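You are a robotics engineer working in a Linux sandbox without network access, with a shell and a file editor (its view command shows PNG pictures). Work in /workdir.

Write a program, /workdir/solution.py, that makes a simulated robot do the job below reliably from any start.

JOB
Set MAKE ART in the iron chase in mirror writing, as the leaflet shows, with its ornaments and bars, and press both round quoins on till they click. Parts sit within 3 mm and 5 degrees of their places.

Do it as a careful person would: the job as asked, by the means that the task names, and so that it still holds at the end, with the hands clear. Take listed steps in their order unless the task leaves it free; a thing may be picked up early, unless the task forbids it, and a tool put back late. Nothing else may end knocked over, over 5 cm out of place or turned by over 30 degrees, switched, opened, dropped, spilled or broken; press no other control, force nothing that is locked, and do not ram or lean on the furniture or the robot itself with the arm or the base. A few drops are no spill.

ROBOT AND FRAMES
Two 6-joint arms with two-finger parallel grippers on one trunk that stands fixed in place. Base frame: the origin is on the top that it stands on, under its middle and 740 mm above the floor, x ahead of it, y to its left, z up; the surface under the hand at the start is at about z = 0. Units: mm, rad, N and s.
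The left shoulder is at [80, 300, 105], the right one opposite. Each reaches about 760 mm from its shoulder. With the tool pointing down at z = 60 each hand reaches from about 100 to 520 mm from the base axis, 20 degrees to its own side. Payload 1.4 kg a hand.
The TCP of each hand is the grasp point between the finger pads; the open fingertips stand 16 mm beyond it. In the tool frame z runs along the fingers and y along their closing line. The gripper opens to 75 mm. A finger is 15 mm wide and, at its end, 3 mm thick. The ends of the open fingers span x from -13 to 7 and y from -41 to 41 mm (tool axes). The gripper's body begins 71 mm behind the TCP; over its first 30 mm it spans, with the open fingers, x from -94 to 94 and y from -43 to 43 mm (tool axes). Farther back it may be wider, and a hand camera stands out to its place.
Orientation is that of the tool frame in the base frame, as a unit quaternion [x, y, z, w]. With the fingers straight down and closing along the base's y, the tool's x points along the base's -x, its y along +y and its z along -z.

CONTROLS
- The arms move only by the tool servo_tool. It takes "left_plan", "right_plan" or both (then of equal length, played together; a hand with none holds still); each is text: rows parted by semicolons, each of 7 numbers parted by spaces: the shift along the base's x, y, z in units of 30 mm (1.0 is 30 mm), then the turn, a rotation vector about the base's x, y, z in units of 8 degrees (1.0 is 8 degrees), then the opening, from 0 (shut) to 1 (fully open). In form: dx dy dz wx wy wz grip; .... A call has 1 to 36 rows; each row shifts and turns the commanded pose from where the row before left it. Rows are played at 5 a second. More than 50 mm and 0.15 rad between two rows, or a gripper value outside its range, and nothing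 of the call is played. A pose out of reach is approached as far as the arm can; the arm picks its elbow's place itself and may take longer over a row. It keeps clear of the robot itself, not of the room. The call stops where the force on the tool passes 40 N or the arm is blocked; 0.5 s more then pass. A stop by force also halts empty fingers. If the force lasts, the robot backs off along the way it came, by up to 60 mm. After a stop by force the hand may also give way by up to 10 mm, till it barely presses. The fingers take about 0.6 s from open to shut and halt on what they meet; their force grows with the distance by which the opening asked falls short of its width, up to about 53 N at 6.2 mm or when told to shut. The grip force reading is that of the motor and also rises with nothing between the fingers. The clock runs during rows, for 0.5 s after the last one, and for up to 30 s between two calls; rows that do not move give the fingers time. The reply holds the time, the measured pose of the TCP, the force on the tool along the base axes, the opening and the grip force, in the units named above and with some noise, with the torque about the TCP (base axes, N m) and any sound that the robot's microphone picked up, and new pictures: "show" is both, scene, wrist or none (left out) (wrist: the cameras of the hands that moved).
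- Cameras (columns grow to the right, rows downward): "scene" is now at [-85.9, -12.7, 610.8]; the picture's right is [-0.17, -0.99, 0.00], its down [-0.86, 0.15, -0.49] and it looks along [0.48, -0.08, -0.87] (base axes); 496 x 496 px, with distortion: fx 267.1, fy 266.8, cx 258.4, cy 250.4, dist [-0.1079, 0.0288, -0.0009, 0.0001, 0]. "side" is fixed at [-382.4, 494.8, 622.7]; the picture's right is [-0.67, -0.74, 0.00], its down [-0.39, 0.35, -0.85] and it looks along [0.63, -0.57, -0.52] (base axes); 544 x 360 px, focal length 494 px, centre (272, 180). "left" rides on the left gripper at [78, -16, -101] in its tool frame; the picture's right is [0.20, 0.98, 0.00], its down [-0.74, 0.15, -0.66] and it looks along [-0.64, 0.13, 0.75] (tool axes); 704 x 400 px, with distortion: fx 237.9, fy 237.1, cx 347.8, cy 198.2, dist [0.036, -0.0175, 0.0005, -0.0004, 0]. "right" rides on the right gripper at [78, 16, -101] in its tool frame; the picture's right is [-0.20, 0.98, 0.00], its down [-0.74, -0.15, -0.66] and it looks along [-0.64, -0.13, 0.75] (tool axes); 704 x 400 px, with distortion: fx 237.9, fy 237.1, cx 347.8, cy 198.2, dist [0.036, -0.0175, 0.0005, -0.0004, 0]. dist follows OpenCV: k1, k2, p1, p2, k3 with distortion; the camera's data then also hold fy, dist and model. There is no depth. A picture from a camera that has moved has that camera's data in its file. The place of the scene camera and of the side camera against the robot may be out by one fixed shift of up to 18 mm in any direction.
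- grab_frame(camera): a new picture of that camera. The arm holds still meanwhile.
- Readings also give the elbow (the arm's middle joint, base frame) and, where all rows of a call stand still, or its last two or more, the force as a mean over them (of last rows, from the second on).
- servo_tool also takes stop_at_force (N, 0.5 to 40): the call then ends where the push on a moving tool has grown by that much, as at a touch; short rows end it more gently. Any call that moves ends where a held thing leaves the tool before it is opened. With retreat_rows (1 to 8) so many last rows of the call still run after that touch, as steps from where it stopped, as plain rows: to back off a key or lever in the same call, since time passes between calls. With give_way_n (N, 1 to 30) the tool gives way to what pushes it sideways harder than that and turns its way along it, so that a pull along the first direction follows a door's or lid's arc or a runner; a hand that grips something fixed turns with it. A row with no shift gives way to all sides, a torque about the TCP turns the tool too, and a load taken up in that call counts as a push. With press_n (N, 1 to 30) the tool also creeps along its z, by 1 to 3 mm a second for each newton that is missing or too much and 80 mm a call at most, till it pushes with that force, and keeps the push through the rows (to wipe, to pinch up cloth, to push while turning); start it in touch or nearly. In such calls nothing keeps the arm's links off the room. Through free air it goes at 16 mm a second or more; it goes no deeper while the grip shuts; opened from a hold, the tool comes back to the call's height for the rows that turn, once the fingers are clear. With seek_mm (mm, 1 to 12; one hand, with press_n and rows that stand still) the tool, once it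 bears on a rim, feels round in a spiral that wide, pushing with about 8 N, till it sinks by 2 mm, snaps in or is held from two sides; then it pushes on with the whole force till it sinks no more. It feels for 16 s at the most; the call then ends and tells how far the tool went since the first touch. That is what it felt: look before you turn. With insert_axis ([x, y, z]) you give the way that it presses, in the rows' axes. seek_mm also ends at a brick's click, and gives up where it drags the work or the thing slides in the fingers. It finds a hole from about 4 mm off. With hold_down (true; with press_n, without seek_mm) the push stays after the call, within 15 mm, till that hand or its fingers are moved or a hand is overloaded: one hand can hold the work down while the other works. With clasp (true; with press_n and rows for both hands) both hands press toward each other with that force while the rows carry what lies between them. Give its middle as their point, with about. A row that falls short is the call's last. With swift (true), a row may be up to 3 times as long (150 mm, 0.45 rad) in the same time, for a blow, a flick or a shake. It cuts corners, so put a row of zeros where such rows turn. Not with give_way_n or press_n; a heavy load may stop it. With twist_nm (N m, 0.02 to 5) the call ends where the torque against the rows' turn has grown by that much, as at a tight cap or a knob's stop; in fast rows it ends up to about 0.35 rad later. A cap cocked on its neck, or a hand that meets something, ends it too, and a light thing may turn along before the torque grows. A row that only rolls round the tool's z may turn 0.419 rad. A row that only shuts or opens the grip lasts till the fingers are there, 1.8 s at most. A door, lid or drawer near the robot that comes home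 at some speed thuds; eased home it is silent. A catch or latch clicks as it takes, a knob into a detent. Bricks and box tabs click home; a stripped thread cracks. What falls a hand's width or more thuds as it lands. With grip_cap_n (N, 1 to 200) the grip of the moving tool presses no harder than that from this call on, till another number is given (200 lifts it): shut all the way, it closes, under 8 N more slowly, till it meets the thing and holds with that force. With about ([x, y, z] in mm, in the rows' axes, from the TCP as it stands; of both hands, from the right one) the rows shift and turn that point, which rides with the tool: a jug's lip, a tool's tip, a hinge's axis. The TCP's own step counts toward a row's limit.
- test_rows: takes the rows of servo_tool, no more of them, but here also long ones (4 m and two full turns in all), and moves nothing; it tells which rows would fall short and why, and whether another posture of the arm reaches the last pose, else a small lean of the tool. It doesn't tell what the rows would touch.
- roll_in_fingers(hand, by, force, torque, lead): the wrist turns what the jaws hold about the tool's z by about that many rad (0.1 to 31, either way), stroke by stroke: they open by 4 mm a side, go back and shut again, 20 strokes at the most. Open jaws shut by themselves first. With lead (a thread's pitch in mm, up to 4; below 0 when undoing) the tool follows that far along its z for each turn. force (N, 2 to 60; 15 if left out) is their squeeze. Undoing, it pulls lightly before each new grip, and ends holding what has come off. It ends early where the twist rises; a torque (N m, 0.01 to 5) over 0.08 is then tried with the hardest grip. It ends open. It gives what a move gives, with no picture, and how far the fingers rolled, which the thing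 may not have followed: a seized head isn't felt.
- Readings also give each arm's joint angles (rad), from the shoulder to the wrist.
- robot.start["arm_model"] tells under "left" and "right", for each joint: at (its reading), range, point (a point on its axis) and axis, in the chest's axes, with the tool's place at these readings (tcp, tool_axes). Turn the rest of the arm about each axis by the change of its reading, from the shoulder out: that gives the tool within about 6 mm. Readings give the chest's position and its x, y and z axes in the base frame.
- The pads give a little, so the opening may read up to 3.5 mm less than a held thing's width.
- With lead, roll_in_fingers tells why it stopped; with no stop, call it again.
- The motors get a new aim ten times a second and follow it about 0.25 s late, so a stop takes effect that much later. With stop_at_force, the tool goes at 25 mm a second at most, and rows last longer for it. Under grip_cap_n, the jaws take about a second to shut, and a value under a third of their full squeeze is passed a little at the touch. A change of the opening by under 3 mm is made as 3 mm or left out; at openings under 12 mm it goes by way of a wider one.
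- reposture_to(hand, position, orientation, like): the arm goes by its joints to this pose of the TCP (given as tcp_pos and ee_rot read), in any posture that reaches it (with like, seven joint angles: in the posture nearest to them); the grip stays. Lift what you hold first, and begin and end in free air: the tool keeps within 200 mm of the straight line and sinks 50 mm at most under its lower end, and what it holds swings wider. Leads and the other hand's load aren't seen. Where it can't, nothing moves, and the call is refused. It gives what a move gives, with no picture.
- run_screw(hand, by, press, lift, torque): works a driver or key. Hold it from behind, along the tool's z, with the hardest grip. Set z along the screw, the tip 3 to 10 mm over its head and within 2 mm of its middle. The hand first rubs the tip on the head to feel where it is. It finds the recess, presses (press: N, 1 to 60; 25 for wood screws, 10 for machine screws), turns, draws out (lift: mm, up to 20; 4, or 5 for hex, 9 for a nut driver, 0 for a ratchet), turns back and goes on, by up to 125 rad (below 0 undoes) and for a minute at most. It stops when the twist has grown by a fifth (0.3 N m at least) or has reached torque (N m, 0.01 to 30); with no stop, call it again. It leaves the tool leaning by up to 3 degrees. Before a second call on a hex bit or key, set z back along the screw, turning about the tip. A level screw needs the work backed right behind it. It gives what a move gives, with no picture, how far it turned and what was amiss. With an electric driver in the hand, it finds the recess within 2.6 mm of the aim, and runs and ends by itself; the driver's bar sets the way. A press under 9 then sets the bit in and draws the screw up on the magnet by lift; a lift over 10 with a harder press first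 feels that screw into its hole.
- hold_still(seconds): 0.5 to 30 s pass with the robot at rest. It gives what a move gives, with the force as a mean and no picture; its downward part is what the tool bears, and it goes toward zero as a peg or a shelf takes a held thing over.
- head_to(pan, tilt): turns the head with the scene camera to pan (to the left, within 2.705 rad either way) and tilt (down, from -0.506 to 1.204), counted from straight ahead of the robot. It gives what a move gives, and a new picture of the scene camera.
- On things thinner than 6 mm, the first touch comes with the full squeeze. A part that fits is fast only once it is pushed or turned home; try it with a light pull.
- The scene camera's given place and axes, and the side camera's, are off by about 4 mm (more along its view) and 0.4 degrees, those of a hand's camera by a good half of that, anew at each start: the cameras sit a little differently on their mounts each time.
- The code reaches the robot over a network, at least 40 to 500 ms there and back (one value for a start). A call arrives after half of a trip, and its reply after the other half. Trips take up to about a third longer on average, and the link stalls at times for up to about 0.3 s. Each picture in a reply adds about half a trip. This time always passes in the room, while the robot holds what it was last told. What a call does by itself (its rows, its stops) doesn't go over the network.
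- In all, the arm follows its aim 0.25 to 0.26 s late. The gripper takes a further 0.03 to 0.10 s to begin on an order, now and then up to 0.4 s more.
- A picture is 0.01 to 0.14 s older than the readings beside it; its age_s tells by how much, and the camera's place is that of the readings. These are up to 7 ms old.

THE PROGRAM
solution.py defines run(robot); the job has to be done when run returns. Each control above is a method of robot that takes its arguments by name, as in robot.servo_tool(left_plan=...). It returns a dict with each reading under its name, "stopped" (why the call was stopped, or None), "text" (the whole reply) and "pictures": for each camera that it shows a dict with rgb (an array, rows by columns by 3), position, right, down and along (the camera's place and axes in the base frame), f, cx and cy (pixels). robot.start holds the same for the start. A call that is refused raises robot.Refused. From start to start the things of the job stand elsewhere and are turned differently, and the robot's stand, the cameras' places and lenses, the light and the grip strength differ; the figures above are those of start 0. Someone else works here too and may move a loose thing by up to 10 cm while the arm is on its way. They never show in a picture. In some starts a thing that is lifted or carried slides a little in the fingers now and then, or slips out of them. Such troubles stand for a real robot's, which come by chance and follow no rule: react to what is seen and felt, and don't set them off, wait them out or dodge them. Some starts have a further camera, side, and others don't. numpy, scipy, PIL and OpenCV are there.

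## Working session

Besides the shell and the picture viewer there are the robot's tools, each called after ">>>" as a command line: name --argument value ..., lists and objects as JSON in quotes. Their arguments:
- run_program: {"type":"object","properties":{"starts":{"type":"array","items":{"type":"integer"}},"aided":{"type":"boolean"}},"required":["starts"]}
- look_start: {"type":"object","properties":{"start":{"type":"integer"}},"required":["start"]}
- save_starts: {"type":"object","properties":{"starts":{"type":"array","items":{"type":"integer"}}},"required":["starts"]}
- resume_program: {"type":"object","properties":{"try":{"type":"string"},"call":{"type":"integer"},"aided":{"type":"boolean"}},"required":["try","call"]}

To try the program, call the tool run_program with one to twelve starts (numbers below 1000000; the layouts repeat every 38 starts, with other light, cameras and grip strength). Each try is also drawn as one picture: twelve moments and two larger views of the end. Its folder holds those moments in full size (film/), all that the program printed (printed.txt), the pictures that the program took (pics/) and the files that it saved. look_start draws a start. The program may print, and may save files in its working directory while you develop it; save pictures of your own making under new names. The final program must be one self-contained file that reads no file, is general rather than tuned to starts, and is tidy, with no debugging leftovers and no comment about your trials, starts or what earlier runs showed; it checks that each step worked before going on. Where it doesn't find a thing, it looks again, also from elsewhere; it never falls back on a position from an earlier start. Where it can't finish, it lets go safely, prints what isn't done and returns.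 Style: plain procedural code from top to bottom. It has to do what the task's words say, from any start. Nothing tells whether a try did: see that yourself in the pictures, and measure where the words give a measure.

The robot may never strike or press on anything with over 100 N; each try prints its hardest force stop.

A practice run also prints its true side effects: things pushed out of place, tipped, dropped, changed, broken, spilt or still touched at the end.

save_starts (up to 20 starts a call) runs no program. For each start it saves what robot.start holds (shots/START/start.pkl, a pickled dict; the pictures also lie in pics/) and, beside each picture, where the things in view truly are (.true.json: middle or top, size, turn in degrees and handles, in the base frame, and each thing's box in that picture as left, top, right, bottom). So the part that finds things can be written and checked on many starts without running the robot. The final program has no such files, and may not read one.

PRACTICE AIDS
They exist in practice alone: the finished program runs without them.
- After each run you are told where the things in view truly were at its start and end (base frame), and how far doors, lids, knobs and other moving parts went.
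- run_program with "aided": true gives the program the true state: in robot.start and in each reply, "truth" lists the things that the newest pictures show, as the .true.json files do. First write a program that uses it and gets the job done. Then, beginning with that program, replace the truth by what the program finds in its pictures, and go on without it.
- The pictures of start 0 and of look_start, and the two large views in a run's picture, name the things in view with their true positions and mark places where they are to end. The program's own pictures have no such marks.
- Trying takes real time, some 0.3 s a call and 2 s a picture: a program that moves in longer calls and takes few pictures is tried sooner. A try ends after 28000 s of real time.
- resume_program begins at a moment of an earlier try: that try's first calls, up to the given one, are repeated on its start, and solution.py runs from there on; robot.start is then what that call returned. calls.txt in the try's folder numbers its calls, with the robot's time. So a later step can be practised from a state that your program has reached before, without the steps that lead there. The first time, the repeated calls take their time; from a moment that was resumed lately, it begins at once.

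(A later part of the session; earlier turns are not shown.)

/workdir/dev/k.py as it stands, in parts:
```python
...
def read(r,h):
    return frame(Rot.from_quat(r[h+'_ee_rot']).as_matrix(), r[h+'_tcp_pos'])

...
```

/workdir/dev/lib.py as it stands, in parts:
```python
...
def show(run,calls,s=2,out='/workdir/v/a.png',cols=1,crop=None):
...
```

```bash
cd /workdir && cat src/90_run.py src/60_look.py
```

```text
# ---------------------------------------------------------------- the job

def get_bearings(job):
    """Folds the arms in, finds the leaflet and the chase, and learns the arms' errors."""
    if job.furniture: return  #D
    if not find_leaflet(job, [scene_view(job, job.robot.start)]):
        for arm in job.arms.values():
            glide(job, arm, folded(arm, arm.q[0]), 20)
        survey(job, find_leaflet)
    for arm in job.arms.values():
        park(job, arm)
        find_mount(job, arm)
    views = survey(job, lambda job, views: find_chase(job, views) and find_leaflet(job, views))
    sights = [(view, job.chase) for view in views]
    for hand in sorted(HANDS, key=lambda hand: -np.linalg.norm(BASE[hand] - job.chase[:3, 3])):
        sights += calibrate(job, hand)
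    signs = [pin_signs(view, chase) for view, chase in sights]
    trace('say', job, 'pins', np.array(signs), 'belief', job.belief[:12] * 1e3, job.belief[12:])  #D
    if sum(signs) < 0:
        job.belief[CHASE] += (0, 0, np.pi)
        job.chase = job.chase @ flat(0, 0, np.pi)
    for view in views:
        view.pose = camera_pose(view, job.belief)
    find_leaflet(job, views)


def choose(job, number):
    """The part for a place, or else one that is in its way, with the cheapest plan that the robot allows."""
    kind = PLACES[number][0]
    for stir in [6.] * 10 + [3.] * 10 + [1.] * 10:
        plans = [(part, plan_for(job, part, seat_of(number))) for part in loose_parts(job, kind)]
        best = min(((part, plan) for part, plan in plans if plan), key=lambda pair: pair[1].cost, default=None)
        best = best or plans and plan_removal(job, number)
        if not best:
            break
        part, plan = best
        arm, end = use(job, plan.arm.hand), job.chase @ plan.seat if plan.spot is None else plan.spot
        force = 33 if kind == 'quoin' and plan.spot is None else 3
        rise(job, arm)
        if can_work_at(job, arm, pose_of(job, part) @ plan.grip.pose, 1, stir) and \
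                can_work_at(job, arm, end @ plan.grip.pose, force, stir):
            return part, plan
    job.fallen = kind
    if loose_parts(job, kind):
        job.unsure = True   # a part that was left short of its place may be in the way
        lose(job, loose_parts(job, kind)[0], loose_parts(job, kind)[0].pose, 'found no way to take the %s')
    job.lost_at, job.vain_searches = job.chase[:3, 3], job.vain_searches + 1
    job.lost_kinds.add(kind)
    raise (Setback if job.vain_searches < 4 else GiveUp)('no %s is to be seen' % kind)


def fetch(job, number):
    """Takes a part to the place with that number, or to a spot of the table if its plan says so."""
    kind = PLACES[number][0]
    for turn in (0, .9, -.9):
        if not loose_parts(job, kind):
            search_table(job, turn)
    part, plan = choose(job, number)
    trace('say', job, 'PLAN', part.kind, plan.arm.hand, plan.grip.cost, plan.grip.width, plan.opening, plan.cost, None if plan.spot is None else plan.spot[:2, 3])  #D
    pick(job, part, plan)
    if plan.spot is not None:
        lay_down(job, plan.arm, plan.spot)
    else:
        (set_quoin if kind == 'quoin' else set_in)(job, plan.arm, plan.seat)
        part.place = number


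def check_form(job, limit):
    """Looks at the form from several sides. A part that is off its place by more than the limit counts as not done,
    and so do the bars that close it in."""
    arm, seated = job.arms[job.hand], [part for part in job.parts if part.done and part.kind != 'quoin']
    offsets = {part.place: [] for part in seated}
    set_opening(job, arm, 75)
    for x, y, turn in ((-20, 20, -.8), (20, 20, .8), (-40, 0, .8), (40, 0, -.8)):
        view = look_at(job, arm, apply(job.chase, (x, y, 0)), height=95, turn=turn, ahead=.5)
        chase_may_have_moved(job, 3.)
        if view is not None and see_chase(job, view):
            for part in seated:
                there = see_seated(job, view, part, 1.5)
                if there is not None:
                    offsets[part.place].append(np.hstack(offset_of(part)) if there else np.full(3, np.inf))
                part.seat = seat_of(part.place)
    for part in seated:
        if len(offsets[part.place]) > 1:
            x, y, skew = np.percentile(np.abs(offsets[part.place]), 50, axis=0, method='lower')
            trace('say', job, 'check', part.kind, len(offsets[part.place]), np.array([x, y, np.degrees(skew)]))  #D
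            part.done = np.hypot(x, y) < limit and skew < .08
    if not all(part.done for part in seated):
        for kind in LENGTHWISE:
            push_anew(job, kind)


def recover(job):
    """Frees the hand and looks where the trouble was, and at the form if that may have been disturbed."""
    job.unsure |= in_chase(job, tool_pose(job, job.arms[job.hand])[:3, 3])
    rise(job, job.arms[job.hand])
    if job.chase_lost:
        find_chase_again(job)
    if job.fallen is not None:
        kind, job.fallen = job.fallen, None
        fish_out(job, kind, job.lost_at)
    arm = job.arms[job.hand]
    if arm.load is not None:
        part = arm.load
        put_aside(job, arm)
        lose(job, part, part.pose, 'the %s was laid aside and has to be read anew')
    set_opening(job, arm, 75)
    if job.lost_at is not None:
        view, job.lost_at = look_at(job, arm, job.lost_at), None
        if view is not None:
            note_parts(job, view)
    if job.unsure and any(part.done for part in job.parts):
        check_form(job, 2.3)
    job.unsure = False


def open_places(job):
    filled = [part.place for part in job.parts if part.done]
    return [number for number in range(len(PLACES)) if number not in filled]


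def next_step(job):
    """Works on the first open place in the leaflet's order. Of several parts that lie short of their places the
    last comes first, as it pushes the others along."""
    number, placed = open_places(job)[0], {part.place: part for part in job.parts}
    trace('state', job, number, PLACES[number][0])  #D
    short = list(takewhile(bool, map(placed.get, open_places(job))))
    if not short:
        fetch(job, number)
    elif short[-1].kind == 'quoin':
        press_quoin(job, short[-1])
    else:
        tighten(job, short[-1])


def set_form(job):
    """Fills the places, and checks the form before and after locking it. After a setback it looks anew and goes on."""
    setbacks, shaken, limits = 0, False, [1.9, 2.3, 2.7]
    for _ in range(10 * len(PLACES)):
        try:
            before = open_places(job)
            (recover if shaken else next_step)(job)
            shaken = False
            if limits and before != open_places(job) == QUOIN_PLACES:
                check_form(job, limits.pop(0))
            elif not open_places(job):
                check_form(job, 2.7)
                setbacks += 8
        except (Setback, job.robot.Refused) as trouble:
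            print('Trying again:', trouble)
            trace('say', job, 'SETBACK', trouble)  #D
            setbacks, shaken = setbacks + 1, True
        if not open_places(job):
            return
        if setbacks > 24:
            break
    raise GiveUp('too many setbacks')


def stand_back(job):
    """Lays down what is still held, and takes the hands away."""
    for arm in sorted(job.arms.values(), key=lambda arm: arm.hand != job.hand):
        for step in (put_aside, park) if arm.load is not None else (park,):
            try:
                step(job, arm)
            except (Setback, GiveUp, job.robot.Refused) as trouble:
                print('While clearing the hands:', trouble)
                if arm.load is not None:
                    glide(job, arm, raised(tool_pose(job, arm), -lowest(tool_pose(job, arm), balls_of(arm))))
                    let_go(job, arm, arm.load.width + 10)


def new_job(robot):
    return Record(robot=robot, arms={hand: new_arm(hand, robot.start) for hand in HANDS}, hand='left',
                  belief=np.zeros(21), doubt=np.diag(FIRST_DOUBT ** 2), chase=np.eye(4), parts=[], furniture=[],
                  tins=[], bare=np.zeros(GROUND.shape[:2], bool), lost_at=None, lost_kinds=set(), chase_lost=False,
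                  fallen=None, unsure=False, vain_searches=0, clicked=False)


def run(robot):
    robot = Spy(robot)  #D
    job = new_job(robot)
    job = resumed(job)  #D
    try:
        get_bearings(job)
        set_form(job)
    except (GiveUp, robot.Refused) as trouble:
        print('Stopped:', trouble)
    trace('state', job, 'end')  #D
    stand_back(job)
    for number in open_places(job):
        print('Not done: the %s of place %d' % (PLACES[number][0], number + 1))
    if not open_places(job):
        print('The form is set and both quoins have clicked.')
    trace('end', job)  #D
# ---------------------------------------------------------------- looking, and learning the arms' errors from it
# job.belief holds the offsets of both arms' joints, the error of the scene camera's pose, and x, y and turn of
# the chase; job.doubt is its covariance. Each look at the chase improves both.

SCENE, CHASE = slice(12, 18), slice(18, 21)
FIRST_DOUBT = np.r_[[.04, .015, .015, .04, .04, .04] * 2, [8, 8, 8, .006, .006, .006], [15, 15, .08]]
SLOP = spread_of(.6, .6, .6, .004, .004, .003)


def camera_pose(view, belief):
    if view.arm is None:
        return frame(rot(belief[SCENE][3:]) @ view.told[:3, :3], view.told[:3, 3] + belief[SCENE][:3])
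    return fk(view.arm.hand, view.joints + belief[view.arm.slots]) @ view.arm.mount


def look(job, arm):
    reply = send(job, arm, [], still=1, show='wrist')
    view = view_of(reply['pictures'][arm.hand])
    view.arm, view.joints = arm, arm.q + arm.play
    view.pose = camera_pose(view, job.belief)
    mask_gripper(view, arm.mount, arm.opening + (0 if arm.load is None else 2))
    trace('look', job, arm, view, reply)  #D
    return view


def scene_view(job, reply):
    view = view_of(reply['pictures']['scene'])
    view.arm, view.told = None, view.pose
    view.pose = camera_pose(view, job.belief)
    trace('look', job, None, view, reply)  #D
    return view


def find_mount(job, arm):
    """Measures where the hand's camera sits, from the fingers in its picture."""
    for opening in (75, 55, 65):
        set_opening(job, arm, opening)
        view = view_of(job.robot.grab_frame(camera=arm.hand)['pictures'][arm.hand])
        edges = finger_edges(arm.opening)
        fit = fit_edges(view, inv(arm.mount), spread_of(2.5, 2, 2.5, .002, .002, .002), lambda pose: edges)
        if fit.share > .7:
            arm.mount = inv(fit.pose)
            return
    raise GiveUp('the %s camera does not show its fingers' % arm.hand)


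def belief_slopes(job, view, pose_for):
    """How the pose of a thing, as this camera sees it, changes with the belief."""
    seen = inv(camera_pose(view, job.belief)) @ pose_for(job.belief)
    steps = np.diag(FIRST_DOUBT * 1e-3)
    return np.stack([twist_between(seen, inv(camera_pose(view, job.belief + s)) @ pose_for(job.belief + s)) / s.sum()
                     for s in steps], 1)


def covers_for(job, view, pose, without=None):
    """The parts that may hide a thing at that pose, as boxes in its frame."""
    covers = []
    for part in job.parts:
        if part is not without and (not part.held or view.arm is not None and part is view.arm.load):
            at = view.pose @ inv(view.arm.mount) @ part.in_hand if part.held else pose_of(job, part)
            if np.linalg.norm(at[:2, 3] - pose[:2, 3]) < 200:
                into, low, high = part_box(part.kind, inv(pose) @ at)
                covers.append((into, low - (.3, .3, 0), high + (.3, .3, 1.5)))
    return covers


def see_chase(job, view):
    """Measures the chase in a picture and learns from it. Tells whether it was there."""
    slopes = belief_slopes(job, view, lambda belief: flat(*belief[CHASE]))
    doubt = slopes @ job.doubt @ slopes.T + SLOP
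    guess = flat(*job.belief[CHASE])
    fit = fit_thing(view, 'chase', guess, doubt, covers_for(job, view, job.chase))
    trace('fit', job, view, 'chase', fit, doubt)  #D
    if fit.share < (.55 if view.arm is None else .7) or fit.count < 35:
        return False
    gain = job.doubt @ slopes.T @ np.linalg.inv(doubt)
    job.belief = job.belief + gain @ fit.twist
    job.doubt = job.doubt - gain @ (doubt - fit.doubt) @ gain.T
    seen = inv(view.pose) @ fit.pose
    view.pose = camera_pose(view, job.belief)
    job.chase = view.pose @ seen
    return True


def chase_may_have_moved(job, by):
    job.doubt[CHASE, CHASE] += spread_of(by, by, by / 120)


def keep_chase(job, view):
    """Measures the chase in a picture that has to show it."""
    if not see_chase(job, view):
        chase_may_have_moved(job, 6.)
        if not see_chase(job, view):
            job.chase_lost = True
            raise Setback('lost sight of the chase')


def reads_right(view, kind, pose):
    """Whether a block's face shows its own glyph the right way up, and no other glyph or turn fits it better."""
    if kind not in GLYPHS:
        return True
    half = SIZE[kind][0] / 2 - 1
    grid = np.stack(np.meshgrid(np.arange(-half, half + .1), np.arange(-20., 21), 22., indexing='ij'), -1)[:, :, 0]
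    relief, seen = colour_at(view, apply(pose, grid), 'relief', 'seen')
    shown = seen > .99
    if shown.mean() < .55:
        return True
    likeness = {}
    for other in GLYPHS:
        for quarters in range(4):
            glyph = sample(SOFT_GLYPHS[other], ((grid @ rot([0, 0, quarters * np.pi / 2]))[..., :2] + 30) * 5)
            likeness[other, quarters] = -np.corrcoef(glyph[shown], relief[shown])[0, 1] if glyph[shown].any() else 0
    trace('say', None, 'reads', kind, likeness[kind, 0], max(likeness.values()))  #D
    return likeness[kind, 0] > max(.55, max(likeness.values()) - .02)


def wrong_end(view, kind, pose):
    """Whether the top or underside that the view shows of a block or quoin looks like the opposite one.
    A block has its glyph on top, and a quoin has its bore below."""
    eye, (x, y, z) = apply(inv(pose), view.pose[:3, 3]), SIZE[kind]
    from_above, steps = eye[2] > 0, np.linspace(-.35, .35, 12)
    face = np.stack(np.meshgrid(x * steps, y * steps, z * from_above), -1)[:, :, 0]
    wood, seen = colour_at(view, apply(pose, face), 'block', 'seen')
    if kind in LENGTHWISE or seen.mean() < .6 or abs(eye[2] - z / 2) - z / 2 < .25 * np.linalg.norm(eye):
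        return False
    if kind in GLYPHS:
        trace('say', None, 'wood', wood.sum() / seen.sum())  #D
        return (wood.sum() < .75 * seen.sum()) != from_above
    rings = np.array([circle(0, 0, z * from_above, radius, 16)[:, :3] for radius in (BORE / 2, BORE + 3)])
    inner, outer = np.log(sample(view.rgb, pixels(view, apply(inv(view.pose) @ pose, rings)))[..., 1] + 10)
    trace('say', None, 'bore', np.median(np.abs(inner - outer)))  #D
    return (np.median(np.abs(inner - outer)) > .2) == from_above


def in_chase(job, point):
    return (np.abs(apply(inv(job.chase), point)[:2]) < INNER).all()


def level_at(job, arm, point):
    """How high the chase's floor or the table lies at a point, as this arm reckons. Its reckoning of the table is
    known from the blocks that it has picked."""
    if in_chase(job, point):
        return job.chase[2, 3] + FLOOR
    known = np.array(arm.levels).reshape(-1, 3)
    weights = 1 / (1.5 + (np.linalg.norm(known[:, :2] - point[:2], axis=1) / 80) ** 2)
    return weights @ known[:, 2] / (weights.sum() + .1)


def see_loose(job, view, part, within):
    """Measures a part that lies loose. Tells how well it fits the picture, from 0 if it wasn't there to 1."""
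    guess = at_rest(part.kind, part.pose, level_at(job, view.arm, part.pose[:3, 3]))
    slopes, to_part = belief_slopes(job, view, lambda belief: guess), np.kron(np.eye(2), guess[:3, :3].T)
    covers, fit = covers_for(job, view, guess, part) + chase_boxes(inv(guess) @ job.chase), None
    for upward in (3.5,) if part.kind in GLYPHS else (1.5, 5.):
        if fit is None or fit.share < .8:
            doubt = to_part @ spread_of(within, within, upward, .006, .006, within / 30) @ to_part.T
            other = fit_thing(view, part.kind, guess, slopes @ job.doubt @ slopes.T + doubt, covers,
                              plain=toppled(part))
            trace('fit', job, view, part.kind, other, doubt)  #D
            fit = other if fit is None or other.share > fit.share + .1 else fit
    if fit.share < .55 or fit.count < 20:
        return 0
    if part.kind in GLYPHS and not toppled(part):
        if not reads_right(view, part.kind, fit.pose):
            return 0
    elif not part.flipped and wrong_end(view, part.kind, fit.pose):
        if abs(guess[2, 2]) > .7:
            return 0
        part.flipped = True
        fit.pose = frame(rot([0, 0, np.pi]) @ fit.pose[:3, :3], apply(fit.pose, (0, 0, SIZE[part.kind][2])))
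    part.pose = fit.pose
    return fit.share


def lies_beside(view, kind, pose, covers):
    """How far a bar truly lies to the side of a pose whose edge was fitted to the wrong side of it, or else 0."""
    eye, (length, width, top) = apply(inv(pose), view.pose[:3, 3]), SIZE[kind]
    for side in (-width, width):
        strip = line((-.4 * length, side, top), (.4 * length, side, top), 3)[:, :3]
        floor = eye + (strip - eye) * eye[2] / (eye[2] - top)
        colour, seen = colour_at(view, apply(pose, strip)[None], kind, 'seen')
        shown = (seen[0] > .99) & ~hidden(eye, floor, covers + [part_box(kind, np.eye(4))])
        if shown.sum() > 7 and colour[0, shown].mean() > .6:
            return side
    return 0


def see_seated(job, view, part, within):
    """Measures a part that lies in the chase, which was measured in the same picture. Tells whether it was there,
    or gives None if too little of it could show."""
    guess = job.chase @ part.seat
    covers = covers_for(job, view, guess, part) + chase_boxes(inv(part.seat))[:4]
    upward = 1.5 if part.kind == 'quoin' else .25
    doubt = spread_of(within, within, upward, .003, .003, 1.2 * within / max(SIZE[part.kind]))
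    fit = fit_thing(view, part.kind, guess, doubt, covers)
    trace('fit', job, view, part.kind, fit, doubt)  #D
    if fit.share < .5 or fit.count < 15:
        return None if fit.expected < 30 else False
    if not reads_right(view, part.kind, fit.pose):
        return False
    aside = part.kind in LENGTHWISE and lies_beside(view, part.kind, fit.pose, covers_for(job, view, fit.pose, part))
    if aside: trace('say', job, 'BESIDE', part.kind, aside)  #D
    part.seat = levelled(inv(job.chase) @ fit.pose @ shift(0, aside, 0), FLOOR)
    return not aside


def see_held(view, part):
    """Measures how a part sits between the fingers."""
    hand = view.pose @ inv(view.arm.mount)
    to_part = np.kron(np.eye(2), part.in_hand[:3, :3].T)
    for doubt in (spread_of(1.5, .4, 1.5, .01, .03, .01), spread_of(5, .4, 5, .01, .15, .01)):
        fit = fit_thing(view, part.kind, hand @ part.in_hand, to_part @ doubt @ to_part.T, held=True,
                        plain=toppled(part))
        trace('fit', None, view, part.kind, fit, doubt)  #D
        if fit.share > .55 and fit.count >= 15:
            part.in_hand = inv(hand) @ fit.pose
            return True
    return False


def look_pose(job, arm, point, height=130., turn=0., ahead=.36):
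    """A pose from which the hand's camera sees a point well, or None. turn is counted from straight outward;
    ahead is the angle from the way of the fingers at which the camera has the point."""
    outward = np.arctan2(*(point[:2] - BASE[arm.hand][:2])[::-1])
    options = sorted((2.5 * abs(angle - ahead) + 2 * abs(lean) + abs(other) + abs(up) / 60, angle, lean, other, up)
                     for angle in (ahead, .18, .55) for lean in (0, .2, .4, .6, -.25, -.5) for up in (0, 50, -35, 100)
                     for other in (0, -.5, .5, -1, 1, -1.5, 1.5))
    poses = []
    for _, angle, lean, other, up in options:
        pose = tool((0, 0, max(height + up, 60)), 0, lean)
        eye = apply(pose, MOUNT[arm.hand][1])
        back = eye[0] + eye[2] * np.tan(lean + angle)
        poses.append(flat(*point[:2], outward + turn + other) @ shift(-back, 0, 0) @ pose)
    balls, boxes = hand_balls(arm.hand, 75), obstacles(job, arm, point) + job.tins
    for pose, fits in zip(poses, reachable(job, arm, poses, .06) & (wrist_room(job, arm.hand, poses) > 20)):
        if fits and clearance([pose], balls, boxes) > 15 and clearance([pose], balls, job.furniture) > 26:
            return pose
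    return None


def look_at(job, arm, point, **how):
    """Takes the hand to where it sees a point, and looks. Gives None if it can't get there."""
    rise(job, arm)
    pose = look_pose(job, arm, point, **how)
    return look(job, arm) if pose is not None and travel(job, arm, pose) else None
```

```bash
cd /workdir && sed -n 300,321p src/50_move.py; sed -n 1,30p src/80_plan.py; cat dev/r.py dev/q49.py; grep -n "PLAN quoin\|SETBACK" runs/060_start3060/trace.txt | head -20; ls runs/060_start3060 | head -30
```

```text
    rise(job, arm)
    side, balls = np.sign(BASE[arm.hand][1]), balls_of(arm)
    for need in (45, 20):
        for yaw in side * np.array([.6, .9, .3, 1.2, 1.5, 0]):
            goal = folded(arm, yaw)
            if clearance([goal], balls, obstacles(job)) > need and travel(job, arm, goal):
                arm.parked, arm.rest = True, yaw
                return
    raise GiveUp('the %s arm finds no way to its resting place' % arm.hand)


def other_hand(hand):
    return HANDS[1 - HANDS.index(hand)]


def use(job, hand):
    """The arm to work with, once the other one is out of the way."""
    park(job, job.arms[other_hand(hand)])
    job.hand = hand
    return job.arms[hand]


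# ---------------------------------------------------------------- choosing grips

HOVER = 34.   # how far over a grip or a place the hand stops to look
TIP_HEIGHT = {'long bar': 3.5, 'side bar': 3.5, 'quoin': 8.}   # of the fingertips over a part's underside; blocks: 7
SHUT = finger_points(0)
LEANS = (0, 8, 16, 24, 32, 40, -10, -20, -30, -38)   # the hand's tilt, in degrees
QUARTER_TURNS = ((48, -38), (40, -38), (48, -30), (-38, 48), (-38, 40), (-30, 48))


def grips_for(kind, leans=LEANS, sides=(0,)):
    """Ways to hold a part with the hand tilted by those degrees. pose is the tool's pose in the part's frame."""
    grips, count = [], 16 if kind == 'quoin' else 4 if kind in GLYPHS else 2
    for yaw, lean, side in product(np.arange(count) * 2 * np.pi / count, np.radians(leans), np.radians(sides)):
        length, width = SIZE[kind][:2] if abs(np.cos(yaw)) > .5 else SIZE[kind][1::-1]
        places = (0, -22, 22, -34, 34, -46, 46) if length > 50 else (0,)
        if kind in GLYPHS and abs(lean) > .5:
            places = (0, np.sign(lean) * (8 - length / 2), np.sign(lean) * (4 - length / 2))
        for along in places:
            pose = flat(0, 0, yaw) @ tool((along, 0, 0), 0, lean, side) @ shift(1.5, 0, -8)
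            pose = raised(pose, TIP_HEIGHT.get(kind, 7.) - apply(pose, SHUT)[:, 2].min())
            pose = raised(pose, max(0, 2.5 - apply(pose, finger_points(width + 14))[:, 2].min()) if side else 0)
            cost = (lean / .3) ** 2 * (1 if lean > 0 else 2) + (3.5 * along / length) ** 2 + (side / .1) ** 2
            grips.append(Record(pose=pose, width=width, cost=cost))
    return grips


def scant_grips(kind):
    """Ways to hold a part that others close in: a bar by its very end, a block by what stands above the bars."""
    moves = [shift(-12, 0, 0), shift(12, 0, 0)] if kind in LENGTHWISE else [shift(0, 0, 8.5)]
    grips = [Record(pose=move @ grip.pose, width=grip.width, cost=grip.cost + 3)
RESUME = '/workdir/runs/059_start3060/state_1178.pkl'
exec(open('/workdir/dev/lib.py').read())
import copy
for run in sorted(glob.glob('/workdir/runs/055_*'))[2:4]:
    for f in sorted(glob.glob(run+'/state_*.pkl')):
        job=Record(**pickle.load(open(f,'rb')))
        if open_places(job)==[12,13]: break
    for target in (9,):
        J=copy.deepcopy(job); t0=time.time()
        part=next(p for p in J.parts if p.place==target)
        picks=ways_to_pick(J,part,grips_for(part.kind)+scant_grips(part.kind)); plan=plan_relay(J,part,picks,picks)
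        if plan is None: print(run[-4:],target,'cannot take target'); continue
        loosen(J,part); part.pose=plan.spot; out=[]
        while not any(plan_for(J,q,seat_of(open_places(J)[0])) for q in loose_parts(J,PLACES[open_places(J)[0]][0])):
            r=plan_removal(J,open_places(J)[0])
            if r is None: out.append('STUCK'); break
            p,pl=r; out.append('%s(%d,%.1f)'%(p.kind,pl.opening-pl.grip.width,pl.cost)); loosen(J,p); p.pose=pl.spot
        print(run[-4:],target,plan.opening-plan.grip.width,out,'%.0fs'%(time.time()-t0),flush=True)
78:[1234 1763s] PLAN quoin right 8.8 26 32 27.53 [130.  80.]
104:[1249 1785s] SETBACK the fingers did not close on the quoin
163:[1258 1796s] SETBACK found no way to take the quoin
747:[1294 1845s] SETBACK found no way to take the quoin
1336:[1335 1907s] SETBACK found no way to take the quoin
1925:[1377 1969s] SETBACK found no way to take the quoin
2514:[1419 2031s] SETBACK found no way to take the quoin
3100:[1457 2087s] SETBACK found no way to take the quoin
3689:[1498 2148s] SETBACK found no way to take the quoin
4279:[1540 2208s] SETBACK found no way to take the quoin
4867:[1580 2269s] SETBACK found no way to take the quoin
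5458:[1622 2330s] SETBACK found no way to take the quoin
6048:[1664 2390s] SETBACK found no way to take the quoin
6636:[1702 2446s] SETBACK found no way to take the quoin
7225:[1744 2508s] SETBACK found no way to take the quoin
7813:[1784 2570s] SETBACK found no way to take the quoin
8399:[1822 2627s] SETBACK found no way to take the quoin
8990:[1864 2690s] SETBACK found no way to take the quoin
9577:[1904 2751s] SETBACK found no way to take the quoin
10165:[1944 2812s] SETBACK found no way to take the quoin
calls.txt
data.pkl
film
film.png
npics.txt
pics
printed.txt
solution.py
state_1178.pkl
state_1258.pkl
state_1294.pkl
state_1335.pkl
state_1377.pkl
state_1419.pkl
state_1457.pkl
state_1498.pkl
state_1540.pkl
state_1580.pkl
state_1622.pkl
state_1664.pkl
state_1702.pkl
state_1744.pkl
state_1784.pkl
state_1822.pkl
state_1864.pkl
state_1904.pkl
state_1944.pkl
state_1983.pkl
state_2025.pkl
state_2067.pkl
```

```bash
cd /workdir && sed -n 1,130p runs/060_start3060/trace.txt | cut -c1-230; cat dev/lib.py; cat dev/hooks.py
```

```text
[1178 0s] STATE 13 quoin
[1179 0s] TEXT test_rows ['every row is in reach']
[1179 0s]  travel right 0.48 [8, 8, 28, 28] 2
[1180 0s] TEXT test_rows ['every row is in reach']
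[1181 1683s]   send right [ 126.03 -472.41  140.67] lag [ -9.   9.  15. -13.  12.   4.] F None open 36.5 0.1
[1182 1684s]   send right [ 125.73 -472.37  140.76] lag [ -9.   8.  15. -14.  13.   6.] F [-0.15, 0.48, 1.2] open 36.5 0.0
[1183 1686s]  look #1 scene
[1184 1688s]  look #2 scene
[1185 1689s]  look #3 scene
[1186 1689s] TEXT test_rows ["left hand would fall short: row 20, 21, 22, 23 (row 20: the arm would meet the robot's body; short by 21.0 mm and 0.105 rad; another posture of the arm reaches the last pose)"]
[1187 1689s] TEXT test_rows ["left hand would fall short: row 23, 24, 25, 26 (row 23: the arm would meet the robot's body; short by 22.0 mm and 0.105 rad; another posture of the arm reaches the last pose)"]
[1188 1689s] TEXT test_rows ["left hand would fall short: row 23, 24, 25, 26 (row 23: the arm would meet the robot's body; short by 22.0 mm and 0.105 rad; another posture of the arm reaches the last pose)"]
[1189 1689s] TEXT test_rows ["left hand would fall short: row 23, 24, 25, 26 (row 23: the arm would meet the robot's body; short by 22.0 mm and 0.105 rad; another posture of the arm reaches the last pose)"]
[1190 1689s] TEXT test_rows ["left hand would fall short: row 23, 24, 25, 26 (row 23: the arm would meet the robot's body; short by 22.0 mm and 0.105 rad; another posture of the arm reaches the last pose)"]
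[1191 1689s] TEXT test_rows ["left hand would fall short: row 23, 24, 25, 26 (row 23: the arm would meet the robot's body; short by 22.0 mm and 0.105 rad; another posture of the arm reaches the last pose)"]
[1192 1689s] TEXT test_rows ['every row is in reach']
[1192 1689s]  travel left 0.72 [8, 8, 28, 28] 1
[1193 1689s] TEXT test_rows ['every row is in reach']
[1194 1696s] TEXT servo_tool ["left hand out of reach, approached as far as the arm can: row 21 (row 21: the arm would meet the robot's body; short by 5.0 mm and 0.035 rad)"]
[1194 1696s]   send left [  4.68 171.57  76.77] lag [-4.  8. -9.  5. -6.  7.] F None open 74.8 0.1
[1195 1696s] TEXT test_rows ['every row is in reach']
[1195 1696s]  travel left 0.54 [8, 8, 28, 28] 0
[1196 1696s] TEXT test_rows ['every row is in reach']
[1197 1702s]   send left [212.05 408.05 137.22] lag [-11. -14. -16.   4.  11.  22.] F [0.21, -0.62, -2.48] open 74.8 0.0
[1198 1702s] TEXT test_rows ['every row is in reach']
[1198 1702s]  travel right 0.65 [8, 8, 28, 28] 2
[1199 1702s] TEXT test_rows ['every row is in reach']
[1200 1712s]   send right [120.79  57.31 141.19] lag [  4.  15. -13.  -5.  12.   5.] F None open 36.5 0.0
[1201 1712s] TEXT test_rows ['every row is in reach']
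[1202 1714s]   send right [120.9   80.44 131.38] lag [ 3.  8. -2. -7. 14.  9.] F [-1.45, -4.41, -2.19] open 36.5 0.1
[1203 1715s]   send right [120.9   80.44 131.38] lag [ 3.  8. -2. -7. 12.  9.] F [-0.88, -3.43, -1.9] open 36.5 0.0
[1203 1715s]  look #4 right
[1204 1715s] TEXT test_rows ['every row is in reach']
[1205 1715s] TEXT test_rows ['every row is in reach']
[1205 1715s]  travel right 0.62 [8, 8, 28, 28] 2
[1206 1715s] TEXT test_rows ['every row is in reach']
[1207 1725s]   send right [ 130.75 -451.47  155.74] lag [ -4.   6.  11. -11.   2.  -3.] F None open 36.5 0.1
[1208 1725s] TEXT test_rows ['every row is in reach']
[1209 1726s]   send right [ 126.89 -444.72  131.48] lag [  1.   1.  12. -14.   1.  -1.] F [0.16, -1.22, 1.78] open 36.5 0.1
[1210 1727s]   send right [ 126.89 -444.72  131.38] lag [  1.   1.  11. -12.   1.  -1.] F [-0.12, -0.43, 1.65] open 36.5 0.0
[1210 1727s]  look #5 right
[1211 1727s] TEXT test_rows ['every row is in reach']
[1211 1727s]  travel right 0.48 [8, 8, 28, 28] 0
[1212 1727s] TEXT test_rows ['every row is in reach']
[1213 1730s]   send right [ 126.17 -471.82  139.52] lag [ -2.  10. -12.   5.   7.   3.] F [0.77, 2.84, -2.66] open 36.5 0.1
[1214 1730s] TEXT test_rows ['every row is in reach']
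[1214 1730s]  travel left 7.26 [8, 8, 28, 28] 0
[1215 1730s] TEXT test_rows ['every row is in reach']
[1216 1735s]   send left [601.74 434.43 125.6 ] lag [ -9.  16. -33.  20.   3.   5.] F [-6.6, -1.36, -2.47] open 74.8 0.3
[1217 1735s]   send left [601.74 434.43 125.6 ] lag [ -8.  16. -22.  12.   3.   5.] F [-7.53, -2.06, -3.46] open 74.8 0.1
[1217 1735s]  look #6 left
[1218 1735s] TEXT test_rows ['every row is in reach']
[1218 1735s]  travel left 6.68 [8, 8, 28, 28] 0
[1219 1735s] TEXT test_rows ['every row is in reach']
[1220 1740s]   send left [213.24 406.74 139.57] lag [ -4. -13.  11.  11.  -2.  20.] F [2.69, 0.5, 1.85] open 74.8 0.0
[1221 1740s] TEXT test_rows ['every row is in reach']
[1221 1740s]  travel right 0.64 [8, 8, 28, 28] 2
[1222 1740s] TEXT test_rows ['every row is in reach']
[1223 1751s]   send right [388.53 -55.56 132.09] lag [ 5.  8.  0. -7. -6. -8.] F [-3.1, -5.24, -3.11] open 36.5 0.0
[1224 1751s]   send right [388.53 -55.56 132.09] lag [ 5.  8.  0. -7. -6. -8.] F [-2.12, -3.65, -1.42] open 36.5 0.0
[1224 1751s]  look #7 right
[1225 1751s] TEXT test_rows ['every row is in reach']
[1226 1751s] TEXT test_rows ['every row is in reach']
[1226 1751s]  travel right 0.62 [8, 8, 28, 28] 2
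[1227 1751s] TEXT test_rows ['every row is in reach']
[1228 1761s]   send right [ 113.71 -392.64  131.35] lag [ 4.  7. 16. -3.  8. -3.] F None open 36.5 0.1
[1229 1762s]   send right [ 113.62 -392.56  131.36] lag [ 2.  7. 15. -3.  8. -4.] F [0.16, -0.16, 1.02] open 36.5 0.1
[1230 1763s]   send right [ 113.59 -392.49  131.36] lag [ 2.  8. 14. -4.  7. -4.] F [-0.21, -0.44, 1.2] open 36.5 0.1
[1230 1763s]  look #8 right
[1230 1763s]  fit quoin share 1.0 58 d [ 1.5  -0.29 -0.31  0.2   0.09  0.  ] sd [  0.47   0.22   1.26   6.02   6.01 133.35] at [ 103.64 -387.64    0.33] 107.28
[1230 1763s] bore 0.051776886
[1231 1763s] TEXT test_rows ['every row is in reach']
[1231 1763s]  travel right 0.12 [2, 8, 28, 28] 0
[1232 1763s] TEXT test_rows ['every row is in reach']
[1233 1763s] TEXT test_rows ['every row is in reach']
[1234 1763s] TEXT test_rows ['every row is in reach']
[1234 1763s]  travel right 0.62 [8, 8, 28, 28] 2
[1234 1763s] PLAN quoin right 8.8 26 32 27.53 [130.  80.]
[1235 1770s]   send right [ 113.56 -392.18  131.01] lag [-0.  6. 13. -3.  7. -3.] F [-0.33, 0.09, 0.81] open 32.5 0.0
[1236 1770s] TEXT test_rows ['every row is in reach']
[1236 1770s]  travel right 0.12 [2, 8, 28, 28] 0
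[1237 1770s] TEXT test_rows ['every row is in reach']
[1238 1773s]   send right [ 101.82 -389.53   59.38] lag [ -5.   6.  11. -11.   6.   9.] F [0.96, -0.21, 2.23] open 32.5 0.1
[1239 1774s]   send right [ 101.83 -389.42   59.4 ] lag [ -4.   4.  12. -12.   5.   7.] F [0.5, -0.12, 0.93] open 32.5 0.0
[1239 1774s]  look #9 right
[1239 1774s]  fit quoin share 0.89 56 d [ 1.78 -0.35 -0.44  0.64  0.03  0.01] sd [  0.21   0.58   0.99   5.92   5.99 133.35] at [ 103.44 -385.83    0.2 ] 107.28
[1239 1774s] bore 0.02754426
[1239 1774s]  settle 0 1.33 14.7 False
[1240 1774s] TEXT test_rows ['every row is in reach']
[1241 1776s]   send right [ 102.16 -385.44   45.69] lag [  3.  -1.  11. -10.  -4. -11.] F [-0.68, -2.57, 0.98] open 32.5 0.0
[1241 1776s]  settle 1 1.85 0.57 True
[1242 1776s] TEXT test_rows ['every row is in reach']
[1243 1778s]   send right [ 101.49 -385.94   46.2 ] lag [  3.   0.  12. -11. -11. -11.] F [-0.15, -2.06, 1.3] open 32.5 0.0
[1243 1778s]  settle 2 1.01 1.06 True
[1243 1778s]  settle 0 1.01 21.06 True
[1244 1778s] TEXT test_rows ['every row is in reach']
[1245 1780s]   send right [  97.47 -387.19   25.37] lag [ -2.   4.  10. -17.  17.   3.] F [0.59, -0.34, 1.57] open 32.5 0.1
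[1245 1780s]  settle 1 4.94 0.66 True
[1246 1780s] TEXT test_rows ['every row is in reach']
[1247 1782s]   send right [ 100.94 -387.31   24.15] lag [ -2.   3.  10. -14.   9.   3.] F [0.66, -0.09, 0.71] open 32.5 0.0
[1247 1782s]  settle 2 1.33 -0.54 True
[1248 1784s]   send right [ 101.51 -387.79   23.74] lag [ -1.   4.   9. -11.   7.  -0.] F [0.27, 0.01, 1.27] open 18.5 57.6
[1249 1785s]   send right [ 101.57 -387.34   23.87] lag [ -2.   4.   9. -12.   6.   2.] F [0.69, -0.36, 0.8] open 32.5 0.1
[1249 1785s] SETBACK the fingers did not close on the quoin
[1250 1785s] TEXT test_rows ['every row is in reach']
[1251 1788s]   send right [ 102.22 -387.14   60.54] lag [-4.  6. -9.  6.  3.  2.] F [0.53, 2.72, -1.45] open 32.5 0.0
[1252 1789s]   send right [ 102.16 -386.58   60.96] lag [-2.  5. -8.  3.  1. -1.] F [-0.03, 0.91, -1.05] open 74.8 0.1
[1253 1789s] TEXT test_rows ['every row is in reach']
[1254 1791s]   send right [ 101.87 -385.47   68.31] lag [ -1. -12.  -4.   0.  -1.  -5.] F [0.06, -0.51, -1.6] open 74.8 0.1
[1255 1791s] TEXT test_rows ['every row is in reach']
[1255 1791s]  travel right 0.44 [-14, 8, 28, 28] 0
[1256 1791s] TEXT test_rows ['every row is in reach']
[1257 1795s]   send right [ 100.68 -377.66  130.63] lag [ -5.  -0.  -7.   6. -14. -12.] F [0.74, 0.46, -2.44] open 74.8 0.0
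[1258 1796s]   send right [ 100.5  -377.65  130.63] lag [ -3.   0.  -8.   5. -13. -11.] F [-0.03, 0.41, -1.97] open 74.8 0.1
[1258 1796s]  look #10 right
[1258 1796s]  fit quoin share 0.59 45 d [-0.76 -0.13 -0.09  0.07 -0.14 -0.01] sd [  0.27   0.57   1.38   5.97   5.99 100.02] at [  99.46 -383.55   19.74] -37.48
[1258 1796s]  fit quoin share 0.59 45 d [-0.76  0.   -0.59  0.07 -0.16 -0.01] sd [  0.28   0.99   2.74   5.97   5.99 100.02] at [  99.42 -383.42   20.24] -30.85
[1258 1796s] bore 0.10288167
[1258 1796s] lie quoin (3.141592653589793, 0, 0) 0.8 0
[1258 1796s]  fit quoin share 0.4 31 d [ -1.46   0.08  -3.6   -0.05 -62.54  -0.01] sd [ 0.81  1.48  0.31  5.99 37.6   6.04] at [  86.22 -387.7    13.74] 97.47
[1258 1796s]  fit quoin share 0.58 28 d [  0.82   0.59   2.44   0.13 -16.3    0.01] sd [ 1.5   3.43  0.51  6.04 58.14  6.04] at [  91.71 -384.29   14.25] 100.12
[1258 1796s] lie quoin (1.5707963267948966, 0, 0) 0.85510254 0.58
[1258 1796s]  fit quoin share 0.38 27 d [  1.8    0.49 -10.65  -0.17  65.99   0.04] sd [ 1.    1.5   0.5   5.98 42.7   6.04] at [  82.42 -395.62   14.14] 134.84
[1258 1796s]  fit quoin share 0.12 9 d [  1.64   3.54  -9.16   0.02 129.47   0.03] sd [ 1.72  3.85  1.37  6.03 76.05  6.04] at [  83.65 -394.77   17.18] 138.48
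[1258 1796s] lie quoin (1.5707963267948966, 0, 0) 0.85510254 0
[1258 1796s]  fit quoin share 0.42 31 d [ 0.7  -0.24  0.82  0.17  2.64 -0.  ] sd [ 0.64  1.42  0.53  5.96 40.65  6.04] at [  95.32 -391.73   13.4 ] 161.21
[1258 1796s]  fit quoin share 0.53 38 d [-0.29  0.34 -1.71  0.19 30.57  0.  ] sd [ 0.83  3.98  1.16  5.98 29.61  6.04] at [  95.44 -394.44   13.97] 162.81
[1258 1796s] lie quoin (1.5707963267948966, 0, 0) 0.85510254 0
[1258 1796s]  fit quoin share 0.53 38 d [  0.3   -0.05   0.39  -0.11 -59.76   0.  ] sd [ 0.75  1.43  0.63  5.99 36.67  6.04] at [ 100.25 -392.74   13.58] -172.37
[1258 1796s]  fit quoin share 0.47 34 d [  0.51  -0.27   0.34  -0.12 -51.42   0.  ] sd [ 0.65  3.13  1.16  6.   41.89  6.04] at [ 100.05 -392.83   13.36] -171.89
import pickle,time,glob,sys,json,os
exec(''.join(open(f).read() for f in sorted(glob.glob('/workdir/src/*.py'))))
np.set_printoptions(suppress=True,linewidth=220,precision=2)
def trace(*a): pass
def pic(run,k): return sorted([f for f in glob.glob(f'/workdir/runs/{run}/pics/*.png') if not os.path.basename(f).startswith('000_')],key=lambda f:int(os.path.basename(f).split('_')[0]))[k-1-int(open(f'/workdir/runs/{run}/npics.txt').read())]
def load_view(run,rec):
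    f=pic(run,rec['call'])
    rgb=cv2.imread(f)[:,:,::-1].astype(np.float32)
    return Record(pose=rec['cam'],K=rec['K'],dist=rec['dist'],rgb=rgb,free=np.ones(rgb.shape[:2],np.uint8))
def draw(view,items,s=2):
    im=cv2.resize(view.rgb[:,:,::-1].astype(np.uint8),None,fx=s,fy=s,interpolation=cv2.INTER_CUBIC)
    for kind,pose in items:
        T=inv(view.pose)@pose;E=edges_of(kind,inv(T)[:3,3])
        for p in pixels(view,apply(T,E[:,:3])): cv2.circle(im,tuple(np.rint((p+.5)*s-.5).astype(int).tolist()),1,(0,255,0),-1)
    return im
def show(run,calls,s=2,out='/workdir/v/a.png',cols=1,crop=None):
    V=pickle.load(open(f'/workdir/runs/{run}/views.pkl','rb'));ims=[]
    for c in calls:
        R=[r for r in V if r['call']==c]
        if R: im=draw(load_view(run,R[-1]),[(r['kind'],r['pose']) for r in R],s)
        else: im=cv2.resize(cv2.imread(pic(run,c)),None,fx=s,fy=s,interpolation=cv2.INTER_CUBIC)
        if crop: im=im[int(crop[1]*s):int(crop[3]*s),int(crop[0]*s):int(crop[2]*s)]
        ims.append(cv2.putText(np.ascontiguousarray(im),str(c),(5,22),0,.7,(0,0,255),2))
    H=max(i.shape[0] for i in ims);W=max(i.shape[1] for i in ims)
    ims=[cv2.copyMakeBorder(i,0,H-i.shape[0],0,W-i.shape[1],0) for i in ims]
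    while len(ims)%cols: ims.append(ims[0]*0)
    cv2.imwrite(out,np.vstack([np.hstack(ims[i:i+cols]) for i in range(0,len(ims),cols)]))

import pickle, time
np.set_printoptions(suppress=True, linewidth=220, precision=2)
DEV = Record(truths=[], data=[], log=open('trace.txt', 'w'), calls=0, pics=0, views=[], last=None, truth=None, t0=time.time(), t=0)
def say(*a):
    print('[%d %.0fs]' % (DEV.calls, DEV.t), *[round(x, 2) if isinstance(x, float) else x for x in a], file=DEV.log); DEV.log.flush()
class Spy:
    def __init__(self, robot): self.r = robot; self.start = robot.start; self.Refused = robot.Refused
    def __getattr__(self, name):
        def call(**k):
            reply = getattr(self.r, name)(**k); DEV.calls += 1; DEV.t = reply.get('t', DEV.t); DEV.last = reply
            DEV.pics += len(reply.get('pictures') or {})
            if reply.get('truth'): DEV.truth = reply['truth']; DEV.truths.append((DEV.calls, DEV.pics, reply['truth']))
            extra = [l for l in reply['text'].split('\n') if not l.startswith(('t:', 'taken', 'stops so far', 'left_', 'right_', 'chest', 'head pan', 'left joints allow', 'right joints allow'))]
            if extra: say('TEXT', name, extra)
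            return reply
        return call
def trace(what, job, *a):
    if what == 'send':
        arm, r = a; h = arm.hand
        DEV.data.append((h, arm.q, arm.aim, r.get(h + '_mean force'), r[h + '_wrist_force'], r[h + '_ft_torque'], DEV.calls))
        say('  send', h, tool_pose(job, arm)[:3, 3], 'lag', (1e3 * (arm.aim - arm.q)).round(0), 'F', r.get(h + '_mean force'), 'open', r[h + '_opening'], r[h + '_grip_force'])
    elif what == 'settle': say(' settle', *a[1:])
    elif what == 'travel': say(' travel', a[0].hand, a[1], a[2], len(a[3]))
    elif what == 'look':
        a[1].call = DEV.pics; say(' look #%d' % DEV.pics, a[0].hand if a[0] else 'scene')
    elif what == 'fit':
        view, kind, fit, doubt = a
        say(' fit', kind, 'share', fit.share, fit.count, 'd', fit.twist * [1, 1, 1, 1e3, 1e3, 1e3], 'sd', np.sqrt(np.diag(fit.doubt)) * [1, 1, 1, 1e3, 1e3, 1e3], 'at', fit.pose[:3, 3], np.degrees(yaw_of(fit.pose)))
        DEV.views.append(dict(call=view.call, kind=kind, K=view.K, dist=view.dist, cam=view.pose, pose=fit.pose, share=fit.share, hand=view.arm.hand if view.arm else 'scene'))
    elif what == 'state':
        pickle.dump({k: v for k, v in vars(job).items() if k != 'robot'}, open('state_%04d.pkl' % DEV.calls, 'wb')); say('STATE', *a)
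        pickle.dump(DEV.truths, open('truths.pkl', 'wb'))
        pickle.dump(DEV.views, open('views.pkl', 'wb')); open('npics.txt', 'w').write(str(DEV.pics)); pickle.dump(DEV.data, open('data.pkl', 'wb'))
    elif what == 'end':
        if DEV.truth: judge(job)
        open('npics.txt', 'w').write(str(DEV.pics)); pickle.dump(DEV.truths, open('truths.pkl', 'wb'))
    else: say(*a)
def judge(job):
    T = job.robot.head_to(pan=0., tilt=1.1)['truth']
    C = next((true_pose(t) for t in T if t['name'] == 'iron chase'), None)
    if C is None: return say('JUDGE no chase')
    C = flat(*C[:2, 3], yaw_of(C) + np.pi * (abs(wrap(yaw_of(C) - yaw_of(job.chase))) > 1.5))
    worst, out = 0, []
    for k, place in enumerate(PLACES):
        c = [(np.linalg.norm((inv(C) @ true_pose(t))[:2, 3] - place[1:3]), i) for i, t in enumerate(T) if NAMES.get(t['name']) == place[0]]
        if not c: out.append(place[0] + ' unseen'); continue
        d, i = min(c); t = T[i]; P = inv(C) @ true_pose(t)
        yaw = 0 if place[0] == 'quoin' else np.degrees(wrap(yaw_of(P) - place[3], np.pi if place[0] in HALF_TURN_ALIKE else 2 * np.pi))
        worst = max(worst, d)
        if d > 2.3 or abs(yaw) > 3 or t['tilt'] or t['foot_top_z'][0] != 5: out.append('%s %s yaw %.0f tilt %s z %s' % (place[0], P[:2, 3] - place[1:3], yaw, t['tilt'], t['foot_top_z']))
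    say('JUDGE worst', worst, out)
NAMES = {'letter %s block' % k.lower(): k for k in 'MAKERT'}
NAMES.update({'diamond ornament block': 'diamond', 'tree ornament block': 'tree', 'long spacing bar': 'long bar', 'side bar': 'side bar', 'round quoin': 'quoin'})
def true_pose(t): return flat(t['centre'][0], t['centre'][1], np.radians(t['yaw']))
def load_job(robot, path, more=0):
    job = new_job(robot); vars(job).update(pickle.load(open(path, 'rb'))); DEV.calls = int(path[-8:-4]) + more
    return job
```

```bash
cd /workdir && cat > dev/q50.py <<'E'
exec(open('/workdir/dev/lib.py').read())
ls=sorted([f for f in glob.glob('/workdir/runs/060_start3060/pics/*.png') if not os.path.basename(f).startswith('000_')],key=lambda f:int(os.path.basename(f).split('_')[0]))
print(len(ls),ls[:12])
show('060_start3060',[8,9,10],1.2,cols=1)
E
python3 dev/q50.py
```

```text
195 ['/workdir/runs/060_start3060/pics/1247_scene.png', '/workdir/runs/060_start3060/pics/1248_scene.png', '/workdir/runs/060_start3060/pics/1249_scene.png', '/workdir/runs/060_start3060/pics/1267_right.png', '/workdir/runs/060_start3060/pics/1274_right.png', '/workdir/runs/060_start3060/pics/1281_left.png', '/workdir/runs/060_start3060/pics/1288_right.png', '/workdir/runs/060_start3060/pics/1294_right.png', '/workdir/runs/060_start3060/pics/1303_right.png', '/workdir/runs/060_start3060/pics/1323_right.png', '/workdir/runs/060_start3060/pics/1328_right.png', '/workdir/runs/060_start3060/pics/1332_right.png']
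```

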